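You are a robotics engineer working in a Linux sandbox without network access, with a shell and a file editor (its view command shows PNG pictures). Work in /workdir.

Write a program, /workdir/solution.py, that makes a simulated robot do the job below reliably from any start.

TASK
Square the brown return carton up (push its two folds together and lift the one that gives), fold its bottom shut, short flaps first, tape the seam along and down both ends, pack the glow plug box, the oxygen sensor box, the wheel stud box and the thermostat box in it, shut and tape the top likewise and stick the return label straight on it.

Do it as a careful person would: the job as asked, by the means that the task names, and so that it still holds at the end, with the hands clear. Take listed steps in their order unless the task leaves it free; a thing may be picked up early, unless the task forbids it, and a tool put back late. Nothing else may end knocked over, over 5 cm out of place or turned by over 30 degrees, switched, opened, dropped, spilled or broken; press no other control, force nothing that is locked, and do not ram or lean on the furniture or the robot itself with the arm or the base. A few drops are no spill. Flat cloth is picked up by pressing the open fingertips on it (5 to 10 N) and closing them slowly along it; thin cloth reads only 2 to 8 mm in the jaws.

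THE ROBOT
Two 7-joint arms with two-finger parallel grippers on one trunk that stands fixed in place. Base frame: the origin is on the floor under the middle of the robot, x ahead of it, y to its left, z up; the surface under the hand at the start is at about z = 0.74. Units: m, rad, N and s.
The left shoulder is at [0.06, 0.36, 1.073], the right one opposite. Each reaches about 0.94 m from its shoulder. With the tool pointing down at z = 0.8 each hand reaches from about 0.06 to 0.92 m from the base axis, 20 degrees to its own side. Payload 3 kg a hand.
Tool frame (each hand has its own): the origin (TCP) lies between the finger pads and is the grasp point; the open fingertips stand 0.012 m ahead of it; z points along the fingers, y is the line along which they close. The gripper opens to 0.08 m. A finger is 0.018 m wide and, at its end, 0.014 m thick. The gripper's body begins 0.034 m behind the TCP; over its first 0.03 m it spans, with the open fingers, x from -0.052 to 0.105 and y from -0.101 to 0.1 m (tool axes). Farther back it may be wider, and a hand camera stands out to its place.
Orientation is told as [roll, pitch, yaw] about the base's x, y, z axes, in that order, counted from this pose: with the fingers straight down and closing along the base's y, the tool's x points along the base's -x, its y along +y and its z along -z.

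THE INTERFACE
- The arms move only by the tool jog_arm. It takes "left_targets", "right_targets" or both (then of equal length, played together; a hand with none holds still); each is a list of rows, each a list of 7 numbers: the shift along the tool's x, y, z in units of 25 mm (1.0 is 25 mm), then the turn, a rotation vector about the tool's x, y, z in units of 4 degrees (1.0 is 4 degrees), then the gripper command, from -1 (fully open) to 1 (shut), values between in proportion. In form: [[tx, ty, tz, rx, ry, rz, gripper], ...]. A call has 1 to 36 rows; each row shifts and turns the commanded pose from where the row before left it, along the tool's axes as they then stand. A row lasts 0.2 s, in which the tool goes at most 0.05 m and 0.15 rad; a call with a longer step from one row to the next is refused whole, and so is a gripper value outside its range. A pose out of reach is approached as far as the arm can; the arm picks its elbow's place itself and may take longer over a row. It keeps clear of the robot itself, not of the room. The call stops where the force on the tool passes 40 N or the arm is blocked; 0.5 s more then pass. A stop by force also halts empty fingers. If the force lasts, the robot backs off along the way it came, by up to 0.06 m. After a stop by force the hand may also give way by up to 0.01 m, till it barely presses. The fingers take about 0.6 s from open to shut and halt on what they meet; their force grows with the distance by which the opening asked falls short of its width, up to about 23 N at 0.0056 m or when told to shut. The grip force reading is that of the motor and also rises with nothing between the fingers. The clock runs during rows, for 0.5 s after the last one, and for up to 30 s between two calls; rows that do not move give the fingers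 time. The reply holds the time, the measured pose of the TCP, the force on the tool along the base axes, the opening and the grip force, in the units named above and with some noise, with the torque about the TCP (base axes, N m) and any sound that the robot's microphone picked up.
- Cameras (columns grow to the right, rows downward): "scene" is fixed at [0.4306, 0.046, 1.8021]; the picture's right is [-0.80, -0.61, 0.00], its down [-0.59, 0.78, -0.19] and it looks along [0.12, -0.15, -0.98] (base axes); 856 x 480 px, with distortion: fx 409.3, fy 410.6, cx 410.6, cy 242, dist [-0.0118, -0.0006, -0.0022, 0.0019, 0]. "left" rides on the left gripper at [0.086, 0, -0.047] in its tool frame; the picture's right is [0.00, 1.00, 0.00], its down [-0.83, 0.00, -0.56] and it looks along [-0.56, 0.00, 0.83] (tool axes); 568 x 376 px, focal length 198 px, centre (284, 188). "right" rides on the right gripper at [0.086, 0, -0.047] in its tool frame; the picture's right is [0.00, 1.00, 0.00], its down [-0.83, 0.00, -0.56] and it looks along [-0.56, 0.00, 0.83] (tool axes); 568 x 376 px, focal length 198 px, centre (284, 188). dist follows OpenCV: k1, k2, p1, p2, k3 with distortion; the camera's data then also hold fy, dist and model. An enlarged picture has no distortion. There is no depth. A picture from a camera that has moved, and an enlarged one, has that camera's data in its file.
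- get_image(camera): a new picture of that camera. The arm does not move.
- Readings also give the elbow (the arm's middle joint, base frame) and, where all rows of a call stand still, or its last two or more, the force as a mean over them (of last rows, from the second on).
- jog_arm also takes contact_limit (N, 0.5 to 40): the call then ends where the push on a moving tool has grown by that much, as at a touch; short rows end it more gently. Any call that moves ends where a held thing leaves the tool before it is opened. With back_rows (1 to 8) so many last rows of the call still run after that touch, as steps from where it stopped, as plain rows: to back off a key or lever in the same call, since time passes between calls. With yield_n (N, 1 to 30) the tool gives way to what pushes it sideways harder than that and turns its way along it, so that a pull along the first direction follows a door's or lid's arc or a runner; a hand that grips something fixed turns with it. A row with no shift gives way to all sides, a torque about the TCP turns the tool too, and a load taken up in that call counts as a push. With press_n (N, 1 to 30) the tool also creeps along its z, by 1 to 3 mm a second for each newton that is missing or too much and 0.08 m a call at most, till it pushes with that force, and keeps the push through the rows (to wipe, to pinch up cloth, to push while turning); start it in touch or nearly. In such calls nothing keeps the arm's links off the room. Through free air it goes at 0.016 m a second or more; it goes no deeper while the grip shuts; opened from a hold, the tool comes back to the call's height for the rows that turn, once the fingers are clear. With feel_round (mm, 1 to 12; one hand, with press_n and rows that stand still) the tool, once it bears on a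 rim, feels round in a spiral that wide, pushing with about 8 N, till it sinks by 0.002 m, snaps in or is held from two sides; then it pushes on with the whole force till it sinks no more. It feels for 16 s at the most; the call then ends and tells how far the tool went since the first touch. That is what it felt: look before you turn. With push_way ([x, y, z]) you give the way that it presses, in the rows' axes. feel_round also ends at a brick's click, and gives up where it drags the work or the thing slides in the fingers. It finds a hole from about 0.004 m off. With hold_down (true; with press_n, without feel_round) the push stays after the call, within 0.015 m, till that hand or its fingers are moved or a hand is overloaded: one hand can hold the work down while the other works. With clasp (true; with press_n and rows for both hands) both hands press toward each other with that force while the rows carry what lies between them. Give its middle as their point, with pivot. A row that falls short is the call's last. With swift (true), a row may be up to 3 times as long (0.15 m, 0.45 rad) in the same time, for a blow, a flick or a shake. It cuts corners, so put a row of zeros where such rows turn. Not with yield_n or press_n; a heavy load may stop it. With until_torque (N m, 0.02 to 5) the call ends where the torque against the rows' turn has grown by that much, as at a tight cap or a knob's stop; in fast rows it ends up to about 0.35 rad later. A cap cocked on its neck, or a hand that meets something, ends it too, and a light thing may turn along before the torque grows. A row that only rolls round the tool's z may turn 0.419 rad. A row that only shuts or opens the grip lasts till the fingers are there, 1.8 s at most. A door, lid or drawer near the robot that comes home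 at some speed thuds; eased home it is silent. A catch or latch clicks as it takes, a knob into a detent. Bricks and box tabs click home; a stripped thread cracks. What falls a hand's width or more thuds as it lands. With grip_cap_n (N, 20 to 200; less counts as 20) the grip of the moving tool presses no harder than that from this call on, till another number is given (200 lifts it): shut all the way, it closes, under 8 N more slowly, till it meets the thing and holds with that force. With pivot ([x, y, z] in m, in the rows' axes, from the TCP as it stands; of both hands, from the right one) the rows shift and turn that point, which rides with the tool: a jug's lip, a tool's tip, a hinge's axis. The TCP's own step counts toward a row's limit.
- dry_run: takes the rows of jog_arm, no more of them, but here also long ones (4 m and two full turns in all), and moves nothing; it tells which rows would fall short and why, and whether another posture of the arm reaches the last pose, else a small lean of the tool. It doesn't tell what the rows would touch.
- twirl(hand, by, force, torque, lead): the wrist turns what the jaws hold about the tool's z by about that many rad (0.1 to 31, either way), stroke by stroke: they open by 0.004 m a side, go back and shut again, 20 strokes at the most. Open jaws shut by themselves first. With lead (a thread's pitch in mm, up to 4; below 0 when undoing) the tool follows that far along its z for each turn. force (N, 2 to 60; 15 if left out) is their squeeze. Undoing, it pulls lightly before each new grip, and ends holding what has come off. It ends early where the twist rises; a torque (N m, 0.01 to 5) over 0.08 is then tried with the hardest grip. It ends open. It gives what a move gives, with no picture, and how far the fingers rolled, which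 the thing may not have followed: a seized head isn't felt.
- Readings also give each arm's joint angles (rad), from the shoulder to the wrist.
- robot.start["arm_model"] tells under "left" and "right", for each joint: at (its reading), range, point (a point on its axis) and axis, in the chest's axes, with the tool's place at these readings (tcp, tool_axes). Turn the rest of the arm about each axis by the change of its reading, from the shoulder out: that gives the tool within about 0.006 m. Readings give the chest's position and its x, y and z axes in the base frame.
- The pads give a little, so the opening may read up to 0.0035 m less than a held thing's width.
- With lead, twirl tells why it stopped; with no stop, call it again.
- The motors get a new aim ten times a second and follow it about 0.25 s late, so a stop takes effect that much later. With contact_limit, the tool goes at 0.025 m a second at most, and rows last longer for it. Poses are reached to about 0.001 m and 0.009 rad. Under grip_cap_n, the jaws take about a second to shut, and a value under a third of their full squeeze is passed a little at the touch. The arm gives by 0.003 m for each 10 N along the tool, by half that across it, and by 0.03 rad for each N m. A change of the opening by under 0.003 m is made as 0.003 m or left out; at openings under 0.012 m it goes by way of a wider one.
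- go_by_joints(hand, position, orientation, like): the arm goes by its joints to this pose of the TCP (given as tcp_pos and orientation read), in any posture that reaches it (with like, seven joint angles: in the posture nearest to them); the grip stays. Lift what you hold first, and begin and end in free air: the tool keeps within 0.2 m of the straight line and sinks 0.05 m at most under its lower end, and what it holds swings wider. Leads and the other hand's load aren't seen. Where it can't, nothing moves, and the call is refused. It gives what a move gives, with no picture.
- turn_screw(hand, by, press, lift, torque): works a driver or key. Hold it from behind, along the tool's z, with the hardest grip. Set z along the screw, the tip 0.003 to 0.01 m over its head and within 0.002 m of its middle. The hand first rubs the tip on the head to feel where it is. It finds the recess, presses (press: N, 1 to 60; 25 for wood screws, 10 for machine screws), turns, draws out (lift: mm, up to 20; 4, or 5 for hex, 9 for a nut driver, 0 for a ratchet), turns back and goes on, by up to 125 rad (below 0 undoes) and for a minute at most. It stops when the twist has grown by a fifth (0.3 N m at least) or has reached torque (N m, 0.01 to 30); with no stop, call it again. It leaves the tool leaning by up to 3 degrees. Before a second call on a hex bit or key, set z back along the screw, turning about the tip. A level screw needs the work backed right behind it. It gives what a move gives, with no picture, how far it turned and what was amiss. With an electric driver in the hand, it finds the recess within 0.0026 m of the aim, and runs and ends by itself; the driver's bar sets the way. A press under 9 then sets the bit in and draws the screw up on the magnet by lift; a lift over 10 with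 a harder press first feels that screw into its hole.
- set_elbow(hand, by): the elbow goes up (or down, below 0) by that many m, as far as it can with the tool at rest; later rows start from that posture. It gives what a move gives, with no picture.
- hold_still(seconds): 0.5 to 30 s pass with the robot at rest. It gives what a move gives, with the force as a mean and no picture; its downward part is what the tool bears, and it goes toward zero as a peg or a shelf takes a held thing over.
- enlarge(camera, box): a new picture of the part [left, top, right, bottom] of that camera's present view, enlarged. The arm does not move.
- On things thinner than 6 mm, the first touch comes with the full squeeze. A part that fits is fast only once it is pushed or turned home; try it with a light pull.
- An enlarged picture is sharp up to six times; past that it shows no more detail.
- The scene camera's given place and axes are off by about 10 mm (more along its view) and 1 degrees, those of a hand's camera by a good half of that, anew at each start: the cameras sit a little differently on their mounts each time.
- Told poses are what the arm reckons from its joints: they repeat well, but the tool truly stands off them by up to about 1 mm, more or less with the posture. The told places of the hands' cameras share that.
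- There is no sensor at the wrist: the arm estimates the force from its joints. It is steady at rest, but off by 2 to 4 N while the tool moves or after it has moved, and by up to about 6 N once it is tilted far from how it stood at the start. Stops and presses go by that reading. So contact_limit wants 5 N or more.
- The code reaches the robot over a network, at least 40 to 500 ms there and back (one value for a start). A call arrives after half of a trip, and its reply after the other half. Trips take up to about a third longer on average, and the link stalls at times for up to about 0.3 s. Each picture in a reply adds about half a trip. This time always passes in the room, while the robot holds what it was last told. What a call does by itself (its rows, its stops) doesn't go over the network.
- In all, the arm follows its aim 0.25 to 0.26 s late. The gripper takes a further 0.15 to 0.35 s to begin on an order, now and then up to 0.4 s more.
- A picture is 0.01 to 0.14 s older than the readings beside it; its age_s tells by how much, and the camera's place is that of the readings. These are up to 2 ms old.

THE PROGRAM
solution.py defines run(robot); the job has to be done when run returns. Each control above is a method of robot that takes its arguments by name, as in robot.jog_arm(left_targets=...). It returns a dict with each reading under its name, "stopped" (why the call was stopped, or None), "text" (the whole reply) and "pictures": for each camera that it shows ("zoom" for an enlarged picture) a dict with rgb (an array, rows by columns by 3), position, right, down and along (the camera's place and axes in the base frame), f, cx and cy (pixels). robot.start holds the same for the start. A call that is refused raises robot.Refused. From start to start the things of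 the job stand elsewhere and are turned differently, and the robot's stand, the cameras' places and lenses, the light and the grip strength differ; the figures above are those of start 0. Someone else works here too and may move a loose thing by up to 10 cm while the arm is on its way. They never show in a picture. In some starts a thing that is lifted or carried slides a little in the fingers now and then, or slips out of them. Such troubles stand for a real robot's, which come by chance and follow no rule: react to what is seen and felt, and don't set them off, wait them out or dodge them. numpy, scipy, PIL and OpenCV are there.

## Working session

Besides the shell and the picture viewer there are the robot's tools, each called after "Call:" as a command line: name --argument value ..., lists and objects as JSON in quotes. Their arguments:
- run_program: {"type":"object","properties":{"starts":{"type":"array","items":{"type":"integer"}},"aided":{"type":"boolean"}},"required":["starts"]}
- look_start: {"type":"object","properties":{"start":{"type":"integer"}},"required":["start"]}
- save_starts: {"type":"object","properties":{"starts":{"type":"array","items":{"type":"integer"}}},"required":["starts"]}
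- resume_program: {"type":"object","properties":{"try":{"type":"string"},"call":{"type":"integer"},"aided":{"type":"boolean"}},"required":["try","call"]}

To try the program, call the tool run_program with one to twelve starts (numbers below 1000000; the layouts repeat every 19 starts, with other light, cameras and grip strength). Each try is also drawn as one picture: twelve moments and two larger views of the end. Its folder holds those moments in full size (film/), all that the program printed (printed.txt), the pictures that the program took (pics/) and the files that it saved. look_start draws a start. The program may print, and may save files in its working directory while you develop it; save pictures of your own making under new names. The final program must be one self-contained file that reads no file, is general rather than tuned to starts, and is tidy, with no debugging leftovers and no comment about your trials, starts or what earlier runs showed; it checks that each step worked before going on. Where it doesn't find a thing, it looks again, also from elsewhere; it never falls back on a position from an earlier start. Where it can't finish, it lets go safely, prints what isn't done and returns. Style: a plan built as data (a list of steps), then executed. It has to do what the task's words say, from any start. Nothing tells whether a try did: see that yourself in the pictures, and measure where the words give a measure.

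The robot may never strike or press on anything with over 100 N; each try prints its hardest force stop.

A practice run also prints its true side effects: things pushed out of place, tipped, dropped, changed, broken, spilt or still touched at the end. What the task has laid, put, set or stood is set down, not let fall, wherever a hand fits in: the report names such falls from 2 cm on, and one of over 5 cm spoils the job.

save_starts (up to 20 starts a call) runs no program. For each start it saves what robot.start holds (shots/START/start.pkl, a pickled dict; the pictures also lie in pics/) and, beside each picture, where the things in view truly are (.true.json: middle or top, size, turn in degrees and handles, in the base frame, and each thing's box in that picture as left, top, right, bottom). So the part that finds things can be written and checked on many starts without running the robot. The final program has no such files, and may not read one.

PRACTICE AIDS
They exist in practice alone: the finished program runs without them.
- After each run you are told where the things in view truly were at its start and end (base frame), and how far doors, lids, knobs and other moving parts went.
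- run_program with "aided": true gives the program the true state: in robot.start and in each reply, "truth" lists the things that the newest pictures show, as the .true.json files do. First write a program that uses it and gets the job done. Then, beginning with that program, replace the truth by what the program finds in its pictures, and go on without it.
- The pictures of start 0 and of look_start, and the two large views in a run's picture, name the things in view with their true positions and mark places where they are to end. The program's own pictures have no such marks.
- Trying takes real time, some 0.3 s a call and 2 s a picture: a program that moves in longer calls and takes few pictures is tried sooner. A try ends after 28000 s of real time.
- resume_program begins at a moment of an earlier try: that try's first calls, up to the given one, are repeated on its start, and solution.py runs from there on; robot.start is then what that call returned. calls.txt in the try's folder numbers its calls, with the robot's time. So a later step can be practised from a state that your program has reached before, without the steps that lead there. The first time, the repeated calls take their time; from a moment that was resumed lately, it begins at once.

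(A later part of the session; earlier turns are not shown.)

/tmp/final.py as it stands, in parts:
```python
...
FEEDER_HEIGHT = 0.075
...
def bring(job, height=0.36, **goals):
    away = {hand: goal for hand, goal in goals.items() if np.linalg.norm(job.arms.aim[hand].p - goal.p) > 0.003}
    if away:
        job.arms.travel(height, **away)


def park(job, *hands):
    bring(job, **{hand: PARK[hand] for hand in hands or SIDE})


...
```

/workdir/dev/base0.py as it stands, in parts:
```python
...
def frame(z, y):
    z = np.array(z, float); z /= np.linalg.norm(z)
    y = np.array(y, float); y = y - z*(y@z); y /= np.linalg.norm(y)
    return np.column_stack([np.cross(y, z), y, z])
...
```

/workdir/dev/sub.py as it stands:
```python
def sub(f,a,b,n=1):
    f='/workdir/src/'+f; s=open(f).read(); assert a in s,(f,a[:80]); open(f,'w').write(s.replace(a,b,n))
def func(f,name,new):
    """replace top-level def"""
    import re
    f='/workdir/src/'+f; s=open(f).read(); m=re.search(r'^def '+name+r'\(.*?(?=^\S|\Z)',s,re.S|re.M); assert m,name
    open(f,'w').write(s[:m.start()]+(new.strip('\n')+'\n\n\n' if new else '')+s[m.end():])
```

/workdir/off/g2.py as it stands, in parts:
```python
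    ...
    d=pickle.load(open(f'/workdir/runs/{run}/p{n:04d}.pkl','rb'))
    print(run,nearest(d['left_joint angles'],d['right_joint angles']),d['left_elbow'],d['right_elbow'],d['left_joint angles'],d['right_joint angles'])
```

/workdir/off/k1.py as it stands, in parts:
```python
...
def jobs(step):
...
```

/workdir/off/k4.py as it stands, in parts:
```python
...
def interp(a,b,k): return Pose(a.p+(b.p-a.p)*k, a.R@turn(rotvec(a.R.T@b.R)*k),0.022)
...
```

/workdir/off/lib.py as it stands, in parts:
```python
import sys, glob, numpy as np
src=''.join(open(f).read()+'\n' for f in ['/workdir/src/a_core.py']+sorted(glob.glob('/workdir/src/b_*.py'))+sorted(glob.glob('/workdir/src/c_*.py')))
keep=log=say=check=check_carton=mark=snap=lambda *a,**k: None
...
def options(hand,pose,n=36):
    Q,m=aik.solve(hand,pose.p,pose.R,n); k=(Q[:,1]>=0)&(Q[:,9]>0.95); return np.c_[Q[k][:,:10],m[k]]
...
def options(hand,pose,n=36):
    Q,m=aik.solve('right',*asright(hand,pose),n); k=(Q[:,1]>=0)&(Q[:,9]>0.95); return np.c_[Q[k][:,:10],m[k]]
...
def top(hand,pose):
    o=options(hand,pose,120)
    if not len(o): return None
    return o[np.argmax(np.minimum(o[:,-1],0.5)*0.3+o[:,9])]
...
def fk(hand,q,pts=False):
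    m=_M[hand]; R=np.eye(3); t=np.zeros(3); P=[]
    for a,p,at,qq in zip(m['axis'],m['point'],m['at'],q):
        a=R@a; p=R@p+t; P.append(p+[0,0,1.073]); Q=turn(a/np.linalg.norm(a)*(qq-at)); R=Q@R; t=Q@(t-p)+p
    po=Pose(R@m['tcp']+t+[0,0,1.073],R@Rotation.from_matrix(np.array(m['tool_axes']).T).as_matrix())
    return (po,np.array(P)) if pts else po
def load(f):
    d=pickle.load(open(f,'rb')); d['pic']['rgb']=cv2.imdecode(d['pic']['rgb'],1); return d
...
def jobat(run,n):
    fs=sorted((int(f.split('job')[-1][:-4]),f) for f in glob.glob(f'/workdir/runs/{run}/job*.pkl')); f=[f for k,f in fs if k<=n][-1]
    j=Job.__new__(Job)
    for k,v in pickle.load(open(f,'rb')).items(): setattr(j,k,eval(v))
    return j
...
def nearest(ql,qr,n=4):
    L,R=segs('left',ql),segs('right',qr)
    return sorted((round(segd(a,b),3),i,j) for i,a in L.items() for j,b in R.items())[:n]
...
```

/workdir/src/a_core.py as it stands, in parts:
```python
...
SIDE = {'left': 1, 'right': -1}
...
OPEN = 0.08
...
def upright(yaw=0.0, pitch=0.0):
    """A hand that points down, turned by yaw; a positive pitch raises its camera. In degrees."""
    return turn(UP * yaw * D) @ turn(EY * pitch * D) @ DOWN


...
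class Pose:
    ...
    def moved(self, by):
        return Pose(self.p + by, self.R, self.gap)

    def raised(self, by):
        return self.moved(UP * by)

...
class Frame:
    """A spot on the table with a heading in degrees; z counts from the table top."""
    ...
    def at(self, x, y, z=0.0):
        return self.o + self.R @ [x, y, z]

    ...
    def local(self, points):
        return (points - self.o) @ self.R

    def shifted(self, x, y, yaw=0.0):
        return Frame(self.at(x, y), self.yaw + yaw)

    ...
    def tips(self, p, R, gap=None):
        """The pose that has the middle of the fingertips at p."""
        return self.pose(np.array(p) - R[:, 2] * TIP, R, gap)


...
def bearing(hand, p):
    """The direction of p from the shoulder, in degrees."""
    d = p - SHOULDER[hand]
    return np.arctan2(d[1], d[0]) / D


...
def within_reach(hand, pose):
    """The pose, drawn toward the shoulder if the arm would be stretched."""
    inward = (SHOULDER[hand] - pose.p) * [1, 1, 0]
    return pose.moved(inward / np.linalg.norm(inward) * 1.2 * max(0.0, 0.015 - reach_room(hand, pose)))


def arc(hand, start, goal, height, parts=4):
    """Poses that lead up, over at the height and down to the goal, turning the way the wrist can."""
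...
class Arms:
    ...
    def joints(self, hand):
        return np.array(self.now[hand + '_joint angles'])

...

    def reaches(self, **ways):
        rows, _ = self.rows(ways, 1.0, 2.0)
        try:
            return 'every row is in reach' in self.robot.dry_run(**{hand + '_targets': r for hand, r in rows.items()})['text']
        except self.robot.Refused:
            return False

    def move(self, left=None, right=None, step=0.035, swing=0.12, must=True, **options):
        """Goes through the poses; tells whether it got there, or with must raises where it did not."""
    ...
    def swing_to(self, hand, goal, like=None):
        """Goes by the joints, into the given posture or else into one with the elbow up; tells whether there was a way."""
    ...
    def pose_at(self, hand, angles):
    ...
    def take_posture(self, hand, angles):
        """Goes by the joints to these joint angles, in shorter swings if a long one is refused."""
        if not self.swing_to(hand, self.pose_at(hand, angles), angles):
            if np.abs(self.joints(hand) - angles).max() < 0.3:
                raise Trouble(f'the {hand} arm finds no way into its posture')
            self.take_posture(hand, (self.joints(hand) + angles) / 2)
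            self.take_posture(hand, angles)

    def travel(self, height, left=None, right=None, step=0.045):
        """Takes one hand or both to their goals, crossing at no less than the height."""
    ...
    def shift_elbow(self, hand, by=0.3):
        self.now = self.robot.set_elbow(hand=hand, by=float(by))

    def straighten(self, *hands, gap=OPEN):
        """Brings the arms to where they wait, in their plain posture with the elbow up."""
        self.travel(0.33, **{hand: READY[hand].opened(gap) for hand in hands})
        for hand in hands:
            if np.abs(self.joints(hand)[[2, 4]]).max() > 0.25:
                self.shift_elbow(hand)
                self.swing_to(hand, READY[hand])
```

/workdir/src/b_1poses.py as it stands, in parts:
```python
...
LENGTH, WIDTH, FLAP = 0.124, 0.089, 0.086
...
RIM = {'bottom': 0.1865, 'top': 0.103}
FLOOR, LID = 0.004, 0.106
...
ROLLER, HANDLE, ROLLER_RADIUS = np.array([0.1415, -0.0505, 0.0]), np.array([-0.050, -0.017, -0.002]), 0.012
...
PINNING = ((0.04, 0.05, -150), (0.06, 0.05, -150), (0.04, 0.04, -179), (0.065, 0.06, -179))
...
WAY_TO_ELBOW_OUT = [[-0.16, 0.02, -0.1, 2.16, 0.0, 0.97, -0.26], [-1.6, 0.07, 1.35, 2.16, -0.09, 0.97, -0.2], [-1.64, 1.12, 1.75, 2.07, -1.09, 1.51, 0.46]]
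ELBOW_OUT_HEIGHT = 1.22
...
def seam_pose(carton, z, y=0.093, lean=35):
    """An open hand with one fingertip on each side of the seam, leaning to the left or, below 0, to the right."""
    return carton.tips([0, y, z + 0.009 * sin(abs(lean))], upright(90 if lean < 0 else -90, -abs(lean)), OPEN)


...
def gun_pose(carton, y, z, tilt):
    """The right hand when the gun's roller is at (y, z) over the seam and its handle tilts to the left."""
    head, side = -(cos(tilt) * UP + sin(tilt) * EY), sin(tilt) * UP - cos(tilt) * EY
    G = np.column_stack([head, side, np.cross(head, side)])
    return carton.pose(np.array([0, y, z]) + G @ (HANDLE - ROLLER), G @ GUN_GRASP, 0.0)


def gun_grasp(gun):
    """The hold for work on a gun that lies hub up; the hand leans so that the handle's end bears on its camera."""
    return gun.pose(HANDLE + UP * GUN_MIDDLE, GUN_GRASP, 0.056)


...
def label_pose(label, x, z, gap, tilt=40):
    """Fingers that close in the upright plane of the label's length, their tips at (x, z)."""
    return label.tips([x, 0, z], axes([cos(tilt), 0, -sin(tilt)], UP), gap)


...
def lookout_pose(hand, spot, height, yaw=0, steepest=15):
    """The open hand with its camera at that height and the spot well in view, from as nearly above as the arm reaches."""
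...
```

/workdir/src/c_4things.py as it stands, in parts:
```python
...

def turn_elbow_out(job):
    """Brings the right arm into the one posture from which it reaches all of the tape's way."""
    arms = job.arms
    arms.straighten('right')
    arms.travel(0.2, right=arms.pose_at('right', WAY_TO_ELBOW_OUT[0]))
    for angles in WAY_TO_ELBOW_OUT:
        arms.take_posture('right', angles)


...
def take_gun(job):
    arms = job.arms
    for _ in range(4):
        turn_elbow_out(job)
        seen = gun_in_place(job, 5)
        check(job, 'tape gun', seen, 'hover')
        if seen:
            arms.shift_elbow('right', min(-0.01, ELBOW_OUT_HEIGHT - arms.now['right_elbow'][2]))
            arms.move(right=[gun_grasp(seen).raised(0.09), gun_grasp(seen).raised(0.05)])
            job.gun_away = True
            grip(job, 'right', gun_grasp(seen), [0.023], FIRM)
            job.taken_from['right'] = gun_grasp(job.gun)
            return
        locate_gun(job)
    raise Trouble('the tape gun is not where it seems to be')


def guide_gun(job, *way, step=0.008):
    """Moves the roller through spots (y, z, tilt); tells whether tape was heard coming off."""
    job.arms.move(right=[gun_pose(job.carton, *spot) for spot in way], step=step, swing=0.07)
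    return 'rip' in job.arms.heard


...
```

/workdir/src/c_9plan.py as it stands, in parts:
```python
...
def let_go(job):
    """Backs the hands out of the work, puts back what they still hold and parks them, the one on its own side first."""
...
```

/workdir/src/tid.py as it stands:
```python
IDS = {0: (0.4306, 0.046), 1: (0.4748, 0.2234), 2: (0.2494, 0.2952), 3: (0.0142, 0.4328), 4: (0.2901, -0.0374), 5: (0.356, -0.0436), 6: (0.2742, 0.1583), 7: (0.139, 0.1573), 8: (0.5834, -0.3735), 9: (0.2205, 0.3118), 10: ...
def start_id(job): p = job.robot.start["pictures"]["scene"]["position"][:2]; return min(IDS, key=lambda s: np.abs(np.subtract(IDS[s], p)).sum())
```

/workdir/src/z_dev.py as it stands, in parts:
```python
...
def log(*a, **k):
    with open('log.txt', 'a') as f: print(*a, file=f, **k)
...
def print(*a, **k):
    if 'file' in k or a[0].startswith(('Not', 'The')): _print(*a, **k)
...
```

```bash
cd /workdir && for d in runs/099_* runs/10[1-5]_*; do s=${d##*start}; l=$(grep -a " label |" $d/log.txt | head -1 | sed 's/.*@@//'); [ -n "$l" ] && echo "L$((s%19)) $s $l"; done | sort -V; cat > off/k5.py <<'E'
__name__='x'; exec(open('/workdir/off/k1.py').read())
for l,j in sorted(jobs(7).items()):
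    L=j.label; ps=[label_pose(L,-0.10,0.2,0.024),label_pose(L,-0.07,0.082,0.024),label_pose(L,-0.04,0.075,0.024)]
    print(l,j.name,L.o[:2],round(L.yaw),'bearing',round(bearing('left',L.o)), [top('left',p)[[1,2,3,4,5,6]] if top('left',p) is not None else None for p in ps[1:2]])
E
python3 off/k5.py
```

```text
L0 171  [-0.1, 0.7, 0.6, 2.0, -2.2, 0.6, 0.7]
L0 228  [0.3, 0.6, 0.2, 2.0, -2.2, 0.4, 0.8]
L1 172  [-0.1, 0.8, 0.4, 1.7, -2.3, 0.3, 0.6]
L1 210  [0.0, 0.7, 0.2, 1.7, -2.3, 0.3, 0.7]
L2 173  [-0.6, 0.8, 0.9, 2.1, -2.4, 0.7, 0.5]
L2 230  [0.2, 0.5, 0.2, 2.0, -2.5, 0.4, 1.0]
L3 174  [0.0, 0.7, 0.7, 2.0, -1.8, 1.0, 0.7]
L3 231  [0.5, 0.6, 0.2, 2.0, -1.7, 0.8, 0.8]
L4 175  [0.2, 0.8, 0.5, 1.7, -1.7, 0.9, 0.6]
L4 232  [0.5, 0.7, 0.1, 1.7, -1.6, 0.7, 0.6]
L5 176  [-0.8, 1.2, 1.1, 1.9, -2.5, 0.4, -0.1]
L7 159  [0.0, 0.5, 0.6, 2.2, -1.8, 0.9, 0.8]
L8 179  [0.3, 1.1, -0.1, 1.2, -1.5, -0.0, -0.0]
L8 198  [0.2, 1.1, 0.2, 1.2, -1.7, 0.1, -0.0]
L9 161  [-0.5, 0.8, 0.9, 2.1, -2.3, 0.8, 0.5]
L9 218  [0.2, 0.5, 0.2, 2.0, -2.3, 0.4, 0.9]
L10 162  [0.0, 0.9, 0.4, 1.5, -1.9, 0.5, 0.4]
L11 163  [-0.8, 1.2, 1.2, 2.1, -2.5, 0.6, -0.1]
L12 202  [0.7, 1.0, -0.6, 1.6, -0.8, -0.5, -0.5]
L14 204  [0.1, 0.6, 0.2, 1.9, -2.6, 0.3, 1.1]
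L14 223  [0.1, 0.6, 0.2, 1.9, -2.7, 0.2, 1.1]
L15 167  [0.4, 0.8, 0.0, 1.5, -2.0, 0.2, 0.6]
L15 224  [0.4, 0.8, 0.1, 1.6, -2.0, 0.2, 0.6]
L16 225  [0.5, 0.7, 0.0, 1.7, -1.6, 0.5, 0.6]
L17 226  [0.3, 0.9, 0.0, 1.3, -1.9, 0.1, 0.4]
L18 208  [0.3, 0.9, -0.1, 1.6, -0.8, -0.4, -0.9]
0 105_start228 [0.7  0.09] 0 bearing -22 [array([ 0.53,  0.06,  2.06, -2.22,  0.45,  0.97])]
1 102_start210 [0.8  0.19] 0 bearing -13 [array([ 0.69,  0.3 ,  1.83, -2.36,  0.36,  0.78])]
2 105_start230 [0.69 0.11] -7 bearing -21 [array([ 0.53,  0.44,  2.15, -2.47,  0.5 ,  0.92])]
3 105_start231 [0.64 0.03] 16 bearing -29 [array([ 0.59,  0.47,  2.09, -1.76,  0.91,  0.83])]
4 105_start232 [0.72 0.  ] 16 bearing -28 [array([ 0.74, -0.34,  1.8 , -1.35,  0.5 ,  0.64])]
5 105_start233 [0.73 0.14] -27 bearing -18 [array([ 0.55, -0.01,  2.  ,  2.71,  0.3 ,  1.89])]
6 105_start234 [0.55 0.1 ] 0 bearing -28 [array([ 0.29,  0.06,  2.48, -2.2 ,  0.62,  1.17])]
7 102_start197 [0.63 0.12] 21 bearing -23 [array([ 0.46,  0.27,  2.22, -1.75,  0.8 ,  0.92])]
8 102_start198 [0.87 0.04] -15 bearing -21 [array([ 0.99,  0.16,  1.32, -2.02,  0.08,  0.35])]
9 105_start218 [0.71 0.14] 0 bearing -19 [array([ 0.5 ,  0.14,  2.12, -2.36,  0.45,  1.02])]
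10 102_start200 [0.83 0.09] 2 bearing -19 [array([ 0.79, -0.02,  1.62, -1.92,  0.3 ,  0.64])]
11 105_start220 [0.69 0.08] -28 bearing -24 [array([ 0.54, -0.29,  2.07,  2.81,  0.34,  1.98])]
12 102_start202 [0.79 0.  ] -27 bearing -26 [array([ 0.97,  0.65,  1.61, -2.4 ,  0.24,  0.3 ])]
13 102_start203 [0.85 0.11] 4 bearing -18 [array([ 0.83,  0.06,  1.57, -1.87,  0.34,  0.54])]
14 105_start223 [0.74 0.14] -11 bearing -18 [array([ 0.66,  0.59,  2.03, -2.57,  0.43,  0.78])]
15 105_start224 [0.78 0.01] -9 bearing -26 [array([ 0.77,  0.12,  1.68, -2.11,  0.31,  0.68])]
16 105_start225 [0.77 0.07] 16 bearing -22 [array([ 0.73,  0.31,  1.79, -1.77,  0.72,  0.64])]
17 105_start226 [0.82 0.01] -15 bearing -24 [array([ 0.87,  0.1 ,  1.48, -2.2 ,  0.15,  0.64])]
18 102_start208 [0.83 0.09] -27 bearing -19 [array([ 1.08,  0.76,  1.56, -2.36,  0.16,  0.01])]
```

```bash
cd /workdir && grep -an "dry_run left\|meet the other\| hold |\|beside\|== 18\|== 7" runs/105_start234/log.txt | sed 's/, /,/g; s/another posture.*//' | cut -c1-200 | head -24; echo; for d in runs/099_* runs/10[1-5]_*; do s=${d##*start}; echo "L$((s%19)) $(basename $d) $(awk '/^== 7 /{k="B"} /^== 8 /{k=""} /^== 18 /{k="T"} /^== 19 /{k=""} k&&/meet the other/{match($0,/\(row [0-9]+/); r=substr($0,RSTART+5,RLENGTH-5); match($0,/short by [0-9.]+/); printf "%s%s%s:%s ",k,($0~/jog_arm/?"!":""),r,substr($0,RSTART+9,RLENGTH-9)}' $d/log.txt | cut -c1-120)"; done | awk 'NF>2' | sort -V; tail -3 runs/105_start234/calls.txt | cut -c1-200
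```

```text
23:== 7 tape the bottom RESUME 170 t=297.8
25:#204 t=347 hold | l e=[2,1,11] F=[0,0,22] g=79.2 @@ [0.6,0.4,0.3,2.1,0.9,0.3,-1.5]
26:#206 t=357 beside | r e=[0,0,0] F=[-3,0,-8] g=21.8/45 @@ [-2.1,1.2,1.2,2.3,-2.1,-0.3,-1.7]
30:#244 t=422 hold | l e=[1,0,5] F=[-3,2,11] g=79.9 @@ [0.7,0.6,0.2,1.5,-0.1,1.0,-1.6]
78:== 18 tape the top RESUME 511 t=950.7
80:#544 t=998 hold | l e=[1,-1,8] F=[-4,0,18] g=79.2 @@ [0.6,0.5,0.2,2.0,1.1,0.3,-1.8]
81:#546 t=1008 beside | r e=[0,0,0] F=[-2,0,-6] g=21.8/44 @@ [-2.1,1.5,1.1,2.3,-2.4,-0.2,-1.7]
85:#576   !dry_run left hand would fall short: row 3,4,5,6 (row 3: the arm would meet the other arm; short by 0.098 m and 0.0 rad; 
86:#577   !dry_run left hand would fall short: row 3,4,5,6 (row 3: the arm would meet the other arm; short by 0.065 m and 0.0 rad; 
87:#578   !dry_run left hand would fall short: row 3,4,5,6 (row 3: the arm would meet the other arm; short by 0.103 m and 0.0 rad; 
88:#579   !dry_run left hand would fall short: row 3 (row 3: the arm would meet the other arm; short by 0.039 m and 0.0 rad; 
89:#580   !jog_arm left hand out of reach,approached as far as the arm can: row 17 (row 17: the arm would meet the other arm; short by 0.009 m and 0.0 rad)
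92:TROUBLE a move was cut short: left hand out of reach,approached as far as the arm can: row 17 (row 17: the arm would meet the other arm; short by 0.009 m and 0.0 rad)
96:#651 t=1201 hold | l e=[0,-1,5] F=[-4,0,12] g=79.9 @@ [0.6,0.5,0.3,2.0,1.1,0.3,-1.7]
97:#653 t=1211 beside | r e=[0,-1,-1] F=[-1,0,-6] g=21.8/45 @@ [-2.1,1.5,1.1,2.3,-2.4,-0.2,-1.7]
101:#681   !dry_run left hand would fall short: row 3,4,5,6 (row 3: the arm would meet the other arm; short by 0.095 m and 0.0 rad; 
102:#682   !dry_run left hand would fall short: row 3,4,5,6 (row 3: the arm would meet the other arm; short by 0.064 m and 0.0 rad; 
103:#683   !dry_run left hand would fall short: row 3,4,5,6 (row 3: the arm would meet the other arm; short by 0.103 m and 0.0 rad; 
104:#684   !dry_run left hand would fall short: row 3,5 (row 3: the arm would meet the other arm; short by 0.051 m and 0.0 rad; 
105:#685   !jog_arm left hand out of reach,approached as far as the arm can: row 17 (row 17: the arm would meet the other arm; short by 0.02 m and 0.0 rad)
108:TROUBLE a move was cut short: left hand out of reach,approached as far as the arm can: row 17 (row 17: the arm would meet the other arm; short by 0.02 m and 0.0 rad)
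112:#757 t=1402 hold | l e=[0,0,5] F=[-3,2,12] g=79.9 @@ [0.6,0.5,0.2,2.0,1.1,0.3,-1.8]
113:#759 t=1412 beside | r e=[0,0,0] F=[-2,-2,-5] g=21.8/45 @@ [-2.1,1.6,1.1,2.3,-2.4,-0.2,-1.7]
117:#790   !dry_run left hand would fall short: row 3,4,5,6 (row 3: the arm would meet the other arm; short by 0.096 m and 0.0 rad; 

L1 099_start172 B4:0.126 T4:0.123 T4:0.138 
L2 099_start173 T4:0.133 T4:0.138 
L3 099_start174 T3:0.019 
L6 105_start234 T3:0.098 T3:0.065 T3:0.103 T3:0.039 T!17:0.009 T17:0.009 T3:0.095 T3:0.064 T3:0.103 T3:0.051 T!17:0.02 T17:0.02 T3:0.096
L7 099_start159 T!5:0.024 T5:0.024 T3:0.011 
L8 099_start160 B4:0.132 
L10 099_start162 T4:0.125 
L11 099_start163 T3:0.054 T3:0.02 T3:0.058 T!4:0.009 T4:0.009 T3:0.054 T3:0.02 T3:0.058 T!4:0.018 T4:0.018 T3:0.043 
L11 105_start220 T3:0.053 T3:0.008 T3:0.068 
L16 105_start225 T!15:0.011 T15:0.011 T3:0.01 
917 1713.2 s get_image
918 1713.7 s get_image
919 1714.1 s enlarge
```

```bash
cd /workdir && cat > off/k6.py <<'E'
__name__='x'; exec(open('/workdir/off/k1.py').read())
fs=sorted(glob.glob('/workdir/runs/105_start234/p058*.pkl')); print(fs)
d=load(fs[0]); j=jobat('105_start234',580); c=j.carton
print(c.o,c.yaw,'poster',c.local(j.poster.frame.o),j.poster.size,j.poster.lean,'front',j.front)
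for h in SIDE:
    q=d[h+'_joint angles']; po,P=fk(h,q,True); print(h,np.array(q)); print(c.local(P)[[2,3,4,6]], c.local(po.p))
print(nearest(d['left_joint angles'],d['right_joint angles'],6))
for l,j in sorted(jobs(7).items()): print(l,j.station.o[:2],round(j.station.yaw), j.poster and j.station.local(j.poster.frame.o)[:2], 'feeder', j.station.local(j.label.o)[:2])
E
python3 off/k6.py
```

```text
[]Traceback (most recent call last):
  File "/workdir/off/k6.py", line 3, in <module>
    d=load(fs[0]); j=jobat('105_start234',580); c=j.carton
           ~~^^^
IndexError: list index out of range
```

View /workdir/runs/105_start234/trouble580.png

```text
The path /workdir/runs/105_start234/trouble580.png does not exist. Please provide a valid path.
```

```bash
cd /workdir && ls runs/105_start234 | grep -v "^p0\|job" ; ls runs/105_start234 | grep "^p0[56]" | tr '\n' ' '; df -h /workdir | tail -1
```

```text
calls.txt
fail.png
film
film.png
log.txt
pics
printed.txt
solution.py
trouble598.png
trouble703.png
trouble812.png
p0509.pkl p0527.pkl p0531.pkl p0598.pkl p0599.pkl p0600.pkl p0617.pkl p0620.pkl p0636.pkl p0640.pkl /dev/vda        252G   12G   70G  15% /
```

```bash
cd /workdir && cat > off/k6.py <<'E'
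__name__='x'; exec(open('/workdir/off/k1.py').read())
for l,j in sorted(jobs(18).items()):
    c=j.carton; g=c.local(j.gun.at(*HANDLE[:2]))
    print(l,np.round(c.o[:2],3).tolist(),round(c.yaw),'gun',g[:2],round(j.gun.yaw), 'poster',j.poster and c.local(j.poster.frame.at(-j.poster.size[0]/2,0))[:2], 'feeder', c.local(j.label.o)[:2])
E
python3 off/k6.py; cat src/b_2room.py
```

```text
0 [0.563, -0.218] 8 gun [-0.05 -0.39] 6 poster [ 0.32 -0.07] feeder [0.18 0.29]
1 [0.63, -0.164] 6 gun [ 0.   -0.35] 5 poster [ 0.36 -0.02] feeder [0.21 0.34]
2 [0.569, -0.214] 9 gun [-0.04 -0.34] -4 poster [0.3  0.07] feeder [0.17 0.3 ]
3 [0.565, -0.203] 7 gun [ 0.02 -0.5 ] 28 poster [ 0.23 -0.1 ] feeder [0.1  0.23]
4 [0.574, -0.205] 7 gun [ 0.02 -0.45] 7 poster [ 0.33 -0.11] feeder [0.17 0.19]
5 [0.562, -0.195] 7 gun [ 0.06 -0.42] 8 poster [ 0.32 -0.12] feeder [0.21 0.31]
6 [0.498, -0.229] 1 gun [-0.09 -0.38] 6 poster [ 0.24 -0.02] feeder [0.06 0.32]
7 [0.558, -0.224] 6 gun [-0.03 -0.4 ] 6 poster [0.26 0.03] feeder [0.11 0.33]
8 [0.65, -0.152] 5 gun [ 0.03 -0.41] 12 poster [ 0.37 -0.12] feeder [0.24 0.18]
9 [0.575, -0.192] 9 gun [-0.07 -0.36] 6 poster [ 0.31 -0.06] feeder [0.18 0.31]
10 [0.609, -0.166] 5 gun [ 0.15 -0.47] 0 poster [ 0.34 -0.05] feeder [0.24 0.24]
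11 [0.527, -0.229] 6 gun [ 0.04 -0.32] 33 poster [ 0.33 -0.01] feeder [0.19 0.29]
12 [0.575, -0.187] 6 gun [ 0.1  -0.46] 30 poster [ 0.37 -0.16] feeder [0.23 0.17]
13 [0.628, -0.164] 5 gun [-0.02 -0.4 ] -17 poster [ 0.33 -0.12] feeder [0.25 0.25]
14 [0.564, -0.189] 9 gun [ 0.04 -0.32] 24 poster [ 0.35 -0.  ] feeder [0.22 0.3 ]
15 [0.575, -0.194] 8 gun [ 0.05 -0.54] 10 poster [ 0.27 -0.13] feeder [0.23 0.18]
16 [0.565, -0.223] 5 gun [ 0.05 -0.41] 15 poster [ 0.35 -0.04] feeder [0.23 0.28]
17 [0.573, -0.198] 6 gun [ 0.05 -0.42] 0 poster [ 0.34 -0.16] feeder [0.27 0.19]
18 [0.626, -0.162] 6 gun [ 0.11 -0.48] 7 poster [ 0.26 -0.12] feeder [0.23 0.23]
# ---------------------------------------------------------------- room for the hands

def lattice(xs, ys, zs):
    return np.stack(np.meshgrid(xs, ys, zs), -1).reshape(-1, 3)


PALM = np.vstack([lattice([-0.022, 0.022], np.linspace(-0.101, 0.101, 11), [-0.034, -0.06, -0.09]),
                  lattice([-0.056, -0.04], [-0.03, 0, 0.03], [-0.046, -0.085]),
                  lattice([0.045, 0.072, 0.09, 0.111], [-0.022, 0, 0.022], [-0.049, -0.086]),
                  lattice([-0.045, 0, 0.045], [-0.045, 0, 0.045], [-0.12, -0.16, -0.2])])


def hand_points(pose):
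    """Points on the outside of a hand."""
    half = pose.gap / 2
    fingers = [lattice([-0.009, 0.009], [-half - thick, half + thick], [z]) for z, thick in ((TIP, 0.014), (-0.008, 0.018), (-0.025, 0.026))]
    return np.vstack([PALM] + fingers) @ pose.R.T + pose.p


class Block:
    """Something box-shaped that stands on the table, perhaps leaning along its x by so much for each metre of height."""

    def __init__(self, frame, size, lean=0.0):
        self.frame, self.size, self.lean = frame, np.array(size, float), lean

    def distance(self, points):
        """How far the nearest of the points is from it; below 0 when one is inside."""
        local = self.frame.local(points)
        out = np.abs(local - local[:, 2:] * self.lean * EX) - self.size * [0.5, 0.5, 1]
        return (np.linalg.norm(np.maximum(out, 0), axis=1) + np.minimum(out.max(axis=1), 0)).min()

    def corners(self):
        return self.frame.place(lattice([-0.5, 0.5], [-0.5, 0.5], [0, 1]) * self.size)

    def outline(self):
        """Points round its foot."""
        points = lattice(np.linspace(-0.5, 0.5, 9), np.linspace(-0.5, 0.5, 9), [0])
        return self.frame.place(points[np.abs(points).max(axis=1) > 0.49] * self.size)

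    def gap_to(self, other):
        return min(self.distance(other.outline()), other.distance(self.outline()))


def clearance(poses, blocks):
    """The least room that the hand has at any of the poses."""
    points = np.vstack([hand_points(pose) for pose in poses])
    return min((block.distance(points) for block in blocks), default=1.0)
```

```bash
cd /workdir && cat > off/k5.py <<'E'
__name__='x'; exec(open('/workdir/off/k1.py').read())
J=jobs(7)
def fam(p):
    o=options('left',p,72); o=o[(o[:,-1]>0)&(o[:,5]>0)&(o[:,4]<0)]
    out=[]
    for q3 in (0.3,0.7,1.1,1.5):
        k=np.argmin(abs(o[:,2]-q3)) if len(o) else None
        out.append(str(np.round(o[k][[0,1,4,5,6,9]],1).tolist()).replace(' ','') if k is not None and abs(o[k,2]-q3)<0.15 else '-')
    return ' '.join(out)
for l in (5,11,12,18,8,14,6,3,4,13):
    j=J[l]; L=j.label
    print(l,'pick ',fam(label_pose(L,-0.04,0.075,0.024))); print(l,'hover',fam(label_pose(L,-0.10,0.2,0.024)))
    spot=j.carton.shifted(-0.043, 0.006, -90); print(l,'lay  ',fam(label_pose(spot,-0.031,LID+0.03,0,46)))
E
python3 off/k5.py
```

```text
5 pick  - [-0.5,0.9,-2.8,0.2,0.6,1.2] [-0.8,1.3,-2.5,0.4,-0.2,1.1] -
5 hover - - [-0.9,0.6,-2.4,0.2,0.2,1.3] [-1.3,1.6,-2.3,0.9,-0.7,1.0]
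5 lay   - - [-0.3,1.2,-1.4,0.3,-1.5,1.1] [-0.4,1.6,-1.7,0.6,-1.5,1.0]
11 pick  - [-0.3,0.8,-2.8,0.3,0.7,1.3] [-0.8,1.2,-2.6,0.5,-0.0,1.2] -
11 hover - - [-0.8,0.5,-2.5,0.2,0.5,1.3] [-1.2,1.6,-2.3,0.9,-0.6,1.1]
11 lay   - - [-0.2,1.3,-1.4,0.3,-1.5,1.1] -
12 pick  [0.1,1.0,-2.4,0.1,0.5,1.2] [-0.2,1.1,-2.3,0.3,0.1,1.2] [-0.4,1.4,-2.3,0.5,-0.3,1.1] -
12 hover [0.0,0.6,-2.3,0.0,0.5,1.3] [-0.3,0.6,-2.1,0.2,0.1,1.3] [-0.6,0.9,-2.1,0.4,-0.2,1.2] [-0.8,1.6,-2.3,0.9,-0.6,1.1]
12 lay   - [-0.1,0.9,-1.0,0.0,-1.6,1.2] [-0.3,1.2,-1.4,0.2,-1.4,1.2] -
18 pick  - [-0.3,1.1,-2.2,0.1,-0.1,1.1] [-0.6,1.4,-2.2,0.4,-0.5,1.1] -
18 hover - [-0.4,0.7,-2.1,0.0,-0.0,1.3] [-0.8,1.0,-2.0,0.3,-0.4,1.2] [-0.9,1.5,-2.2,0.8,-0.7,1.1]
18 lay   - - [-0.3,1.2,-1.1,0.2,-1.8,1.2] -
8 pick  [0.0,1.1,-1.9,0.2,-0.0,1.1] [-0.1,1.2,-2.0,0.3,-0.1,1.1] [-0.4,1.5,-2.2,0.6,-0.3,1.1] [-0.5,1.7,-2.4,0.7,-0.5,1.0]
8 hover [0.1,0.7,-1.7,0.1,0.1,1.3] [-0.4,0.8,-1.9,0.4,-0.1,1.2] [-0.5,1.0,-2.0,0.5,-0.2,1.2] [-0.7,1.6,-2.3,1.0,-0.5,1.1]
8 lay   - - [-0.3,1.2,-1.1,0.3,-1.8,1.1] -
14 pick  [-0.0,0.7,-2.6,0.3,1.0,1.3] [-0.4,0.8,-2.5,0.5,0.5,1.2] [-0.8,1.2,-2.5,0.7,0.1,1.2] -
14 hover [-0.0,0.3,-2.4,0.2,0.9,1.4] [-0.5,0.3,-2.3,0.3,0.6,1.4] [-0.8,0.5,-2.2,0.4,0.4,1.3] [-1.1,1.3,-2.3,1.0,-0.2,1.1]
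14 lay   - - [-0.3,1.2,-1.4,0.3,-1.5,1.1] [-0.4,1.6,-1.7,0.6,-1.5,1.1]
6 pick  [0.4,0.4,-2.2,0.6,1.1,1.3] [-0.2,0.5,-2.3,0.8,1.0,1.3] [-0.6,0.8,-2.3,1.1,0.7,1.3] -
6 hover - - - [-1.0,1.7,-2.5,1.8,0.1,1.0]
6 lay   - - [-0.1,1.0,-1.4,0.1,-1.3,1.2] [-0.4,1.7,-1.9,0.7,-1.4,1.0]
3 pick  - - [-0.3,1.1,-2.1,1.4,0.6,1.2] [-0.5,1.7,-2.6,1.8,0.3,1.0]
3 hover - [0.1,0.3,-1.5,0.9,0.6,1.4] [-0.2,0.4,-1.6,1.1,0.6,1.3] [-0.5,1.0,-1.9,1.5,0.5,1.2]
3 lay   - - [-0.3,1.2,-1.4,0.2,-1.5,1.2] [-0.4,1.6,-1.8,0.7,-1.5,1.0]
4 pick  - [-0.0,1.0,-2.0,1.1,0.5,1.2] [-0.2,1.2,-2.1,1.3,0.5,1.2] [-0.4,1.6,-2.5,1.6,0.2,1.0]
4 hover - - [-0.2,0.8,-1.8,1.2,0.5,1.3] [-0.4,1.3,-2.2,1.7,0.3,1.1]
4 lay   - [-0.0,0.9,-0.6,0.0,-2.0,1.2] [-0.2,1.1,-1.2,0.2,-1.6,1.2] -
13 pick  [0.1,0.9,-1.9,0.4,0.4,1.2] [-0.2,1.1,-2.1,0.7,0.2,1.2] [-0.4,1.3,-2.3,0.9,0.1,1.1] [-0.6,1.7,-2.6,1.1,-0.2,1.0]
13 hover [0.2,0.5,-1.7,0.4,0.3,1.3] [-0.3,0.7,-1.9,0.7,0.2,1.3] [-0.5,0.9,-2.0,0.8,0.1,1.2] [-0.7,1.4,-2.3,1.2,-0.1,1.1]
13 lay   - - [-0.3,1.2,-1.1,0.3,-1.8,1.2] -
```

```bash
cd /workdir && cp -r src /tmp/v105 && mkdir -p src/old/v105 && cp src/*.py src/old/v105/ && python3 - <<'E'
exec(open('/workdir/dev/sub.py').read())
sub('a_core.py','''    def reaches(self, **ways):
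        rows, _ = self.rows(ways, 1.0, 2.0)''','''    def reaches(self, step=1.0, **ways):
        rows, _ = self.rows(ways, step, 2.0)''')
func('c_4things.py','turn_elbow_out','''def turn_elbow_out(job, hand):
    """Brings an arm into the posture from which a leaning hand reaches the tape's way or the label."""
    arms = job.arms
    arms.straighten(hand)
    arms.travel(0.2, **{hand: arms.pose_at(hand, WAY_TO_ELBOW_OUT[0])})
    for angles in WAY_TO_ELBOW_OUT:
        arms.take_posture(hand, angles)
''')
sub('c_4things.py','        turn_elbow_out(job)\n',"        turn_elbow_out(job, 'right')\n")
E
cat > src/t9.py <<'E'
def Q(job, h): return str(np.round(job.arms.joints(h), 1).tolist()).replace(' ', '')
LAB = [(0.73,0.14,-27),(0.68,0.08,-30),(0.79,0,-27),(0.84,0.09,-27),(0.88,0.04,-15),(0.74,0.14,-11),(0.55,0.1,0),(0.63,0.1,21),(0.72,0,16),(0.8,0.19,0)]
ST = [(0.485,-0.23,0), (0.50,-0.235,4), (0.527,-0.229,6), (0.53,-0.235,9), (0.565,-0.223,5), (0.565,-0.22,10), (0.63,-0.16,6), (0.65,-0.152,5)]
def way2(carton, rim, x, y, yaw, out):
    spots = (0, 0.5, 0.25, -90), (x + out, 0.16, 0.22, yaw), (x + out, y, 0.15, yaw), (x + out * 0.6, y, 0.07, yaw)
    way = [within_reach('left', carton.tips([x, y, rim + z], upright(yaw), OPEN)) for x, y, z, yaw in spots]
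    return way + [carton.tips([x, y, rim], upright(yaw), OPEN)]
def script(job):
    arms = job.arms; wall = LENGTH + ROLLER_RADIUS; sid = start_id(job)
    v = [1, 8, 10, 13, 17, 18].index(sid); log('variant', v)
    park(job)
    if v < 3:
      for x, y, yaw in LAB:
        L = Frame((x, y), yaw); spot = Frame((np.interp(x, [0.55, 0.7, 0.8, 0.87], [0.5, 0.56, 0.6, 0.65]), -0.2), 6).shifted(-0.043, 0.006, -90)
        try:
            arms.straighten('left'); bring(job, left=lookout_pose('left', L.at(0, 0, FEEDER_HEIGHT), 0.38)); hover = label_pose(L, -0.10, 0.2, 0.024)
            if v == 0: turn_elbow_out(job, 'left')
            if v == 2: log('swing', arms.swing_to('left', hover.raised(0.03), [-0.8, 0.9, 1.25, 2.1, -2.2, 0.55, 0.0]))
            arms.travel(0.25, left=hover); q0 = Q(job, 'left'); z = arms.now['left_elbow'][2]
            if v == 1: arms.shift_elbow('left', 1.2 - z); q0 += Q(job, 'left')
            way = [label_pose(L, -0.07, 0.082, 0.024), label_pose(L, -0.040, 0.075, 0.024)]
            ok = arms.reaches(0.02, left=way); arms.move(left=[p.raised(0.07) for p in way], step=0.02); q1 = Q(job, 'left')
            arms.move(left=label_pose(L, -0.06, 0.22, 0.024), step=0.02)
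            arms.travel(0.25, left=label_pose(spot, -0.004, LID + 0.11, 0.024), step=0.025)
            arms.move(left=[label_pose(spot, -0.031, LID + 0.03, 0.024, 46), label_pose(spot, -0.085, LID + 0.033, 0.024, 46)], step=0.02)
            log((x, y, yaw), q0, round(z, 2), ok, q1, Q(job, 'left')); park(job, 'left')
        except Trouble as t: log((x, y, yaw), 'TROUBLE', Q(job, 'left'))
      return
    rim = RIM['bottom' if v == 5 else 'top']; top = rim + ROLLER_RADIUS
    for x, y, yaw in ST[::2] if v == 3 else ST[1::2]:
        c = Frame((x, y), yaw); g = Frame(c.at(-0.03, -0.38), 6).shifted(*-HANDLE[:2])
        try:
            turn_elbow_out(job, 'right'); arms.straighten('left')
            bring(job, right=lookout_pose('right', g.at(-0.02, 0), 0.27, g.yaw, 0))
            arms.shift_elbow('right', min(-0.01, ELBOW_OUT_HEIGHT - arms.now['right_elbow'][2]))
            home = gun_grasp(g).raised(0.045); arms.move(right=[home.raised(0.05), home.raised(0.01)])
            arms.travel(rim + 0.13, left=seam_pose(c, rim + 0.08)); arms.shift_elbow('left')
            aside = home.moved(c.R @ [0, min(0, -0.44 - c.local(home.p)[1]), 0.01]); beside = gun_pose(c, -0.275, 0.055, 5)
            arms.move(right=arc('right', aside, beside, 0), step=0.03, swing=0.14)
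            guide_gun(job, (-wall - 0.04, rim - 0.03, -50), (-wall, rim - 0.042, -50), (-wall - 0.004, rim + 0.002, -50), (-wall, top + 0.012, -25), (-0.116, top, 10), (-0.035, top, 10), step=0.02)
            arms.move(left=[seam_pose(c, rim + 0.04), way2(c, rim, 0, 0, 0, 0)[0]])
            guide_gun(job, (0.120, top + 0.01, 10), (wall, top + 0.007, 40), (wall + 0.01, rim + 0.004, 70), step=0.02)
            res = {}
            for out in (0, 0.04, 0.08):
                for spot in PINNING:
                    way = way2(c, rim, *spot, out); res[out, spot] = arms.reaches(0.03, left=way + [way[-1].raised(-0.01)])
            log('>', (x, y, yaw), Q(job, 'right'), np.int32(list(res.values())).reshape(3, 4).tolist())
            out, spot = next((k for k in sorted(res, key=lambda k: (PINNING.index(k[1]), -k[0])) if res[k]), (0.08, PINNING[-1])); way = way2(c, rim, *spot, out)
            ok = arms.move(left=way, must=False); ok2 = ok and arms.move(right=[gun_pose(c, wall - 0.01, z, 70) for z in (rim - 0.008, rim - 0.043)], step=0.01, must=False)
            log('>   real', out, spot, ok, ok2, Q(job, 'left'))
            arms.move(right=gun_pose(c, wall + 0.015, rim + 0.006, 70), must=False); arms.move(left=way[-2::-1], must=False); park(job, 'left')
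            arms.move(right=[gun_pose(c, *s) for s in ((wall + 0.05, rim + 0.07, 55), (0.08, rim + 0.07, 10), (-wall - 0.08, rim + 0.06, 0))] + arc('right', beside, aside, 0), must=False)
        except Trouble as t: log('>', (x, y, yaw), 'TROUBLE', t); let_go(job)
E
src/B tid.py t9.py
```

```text
(no output)
```

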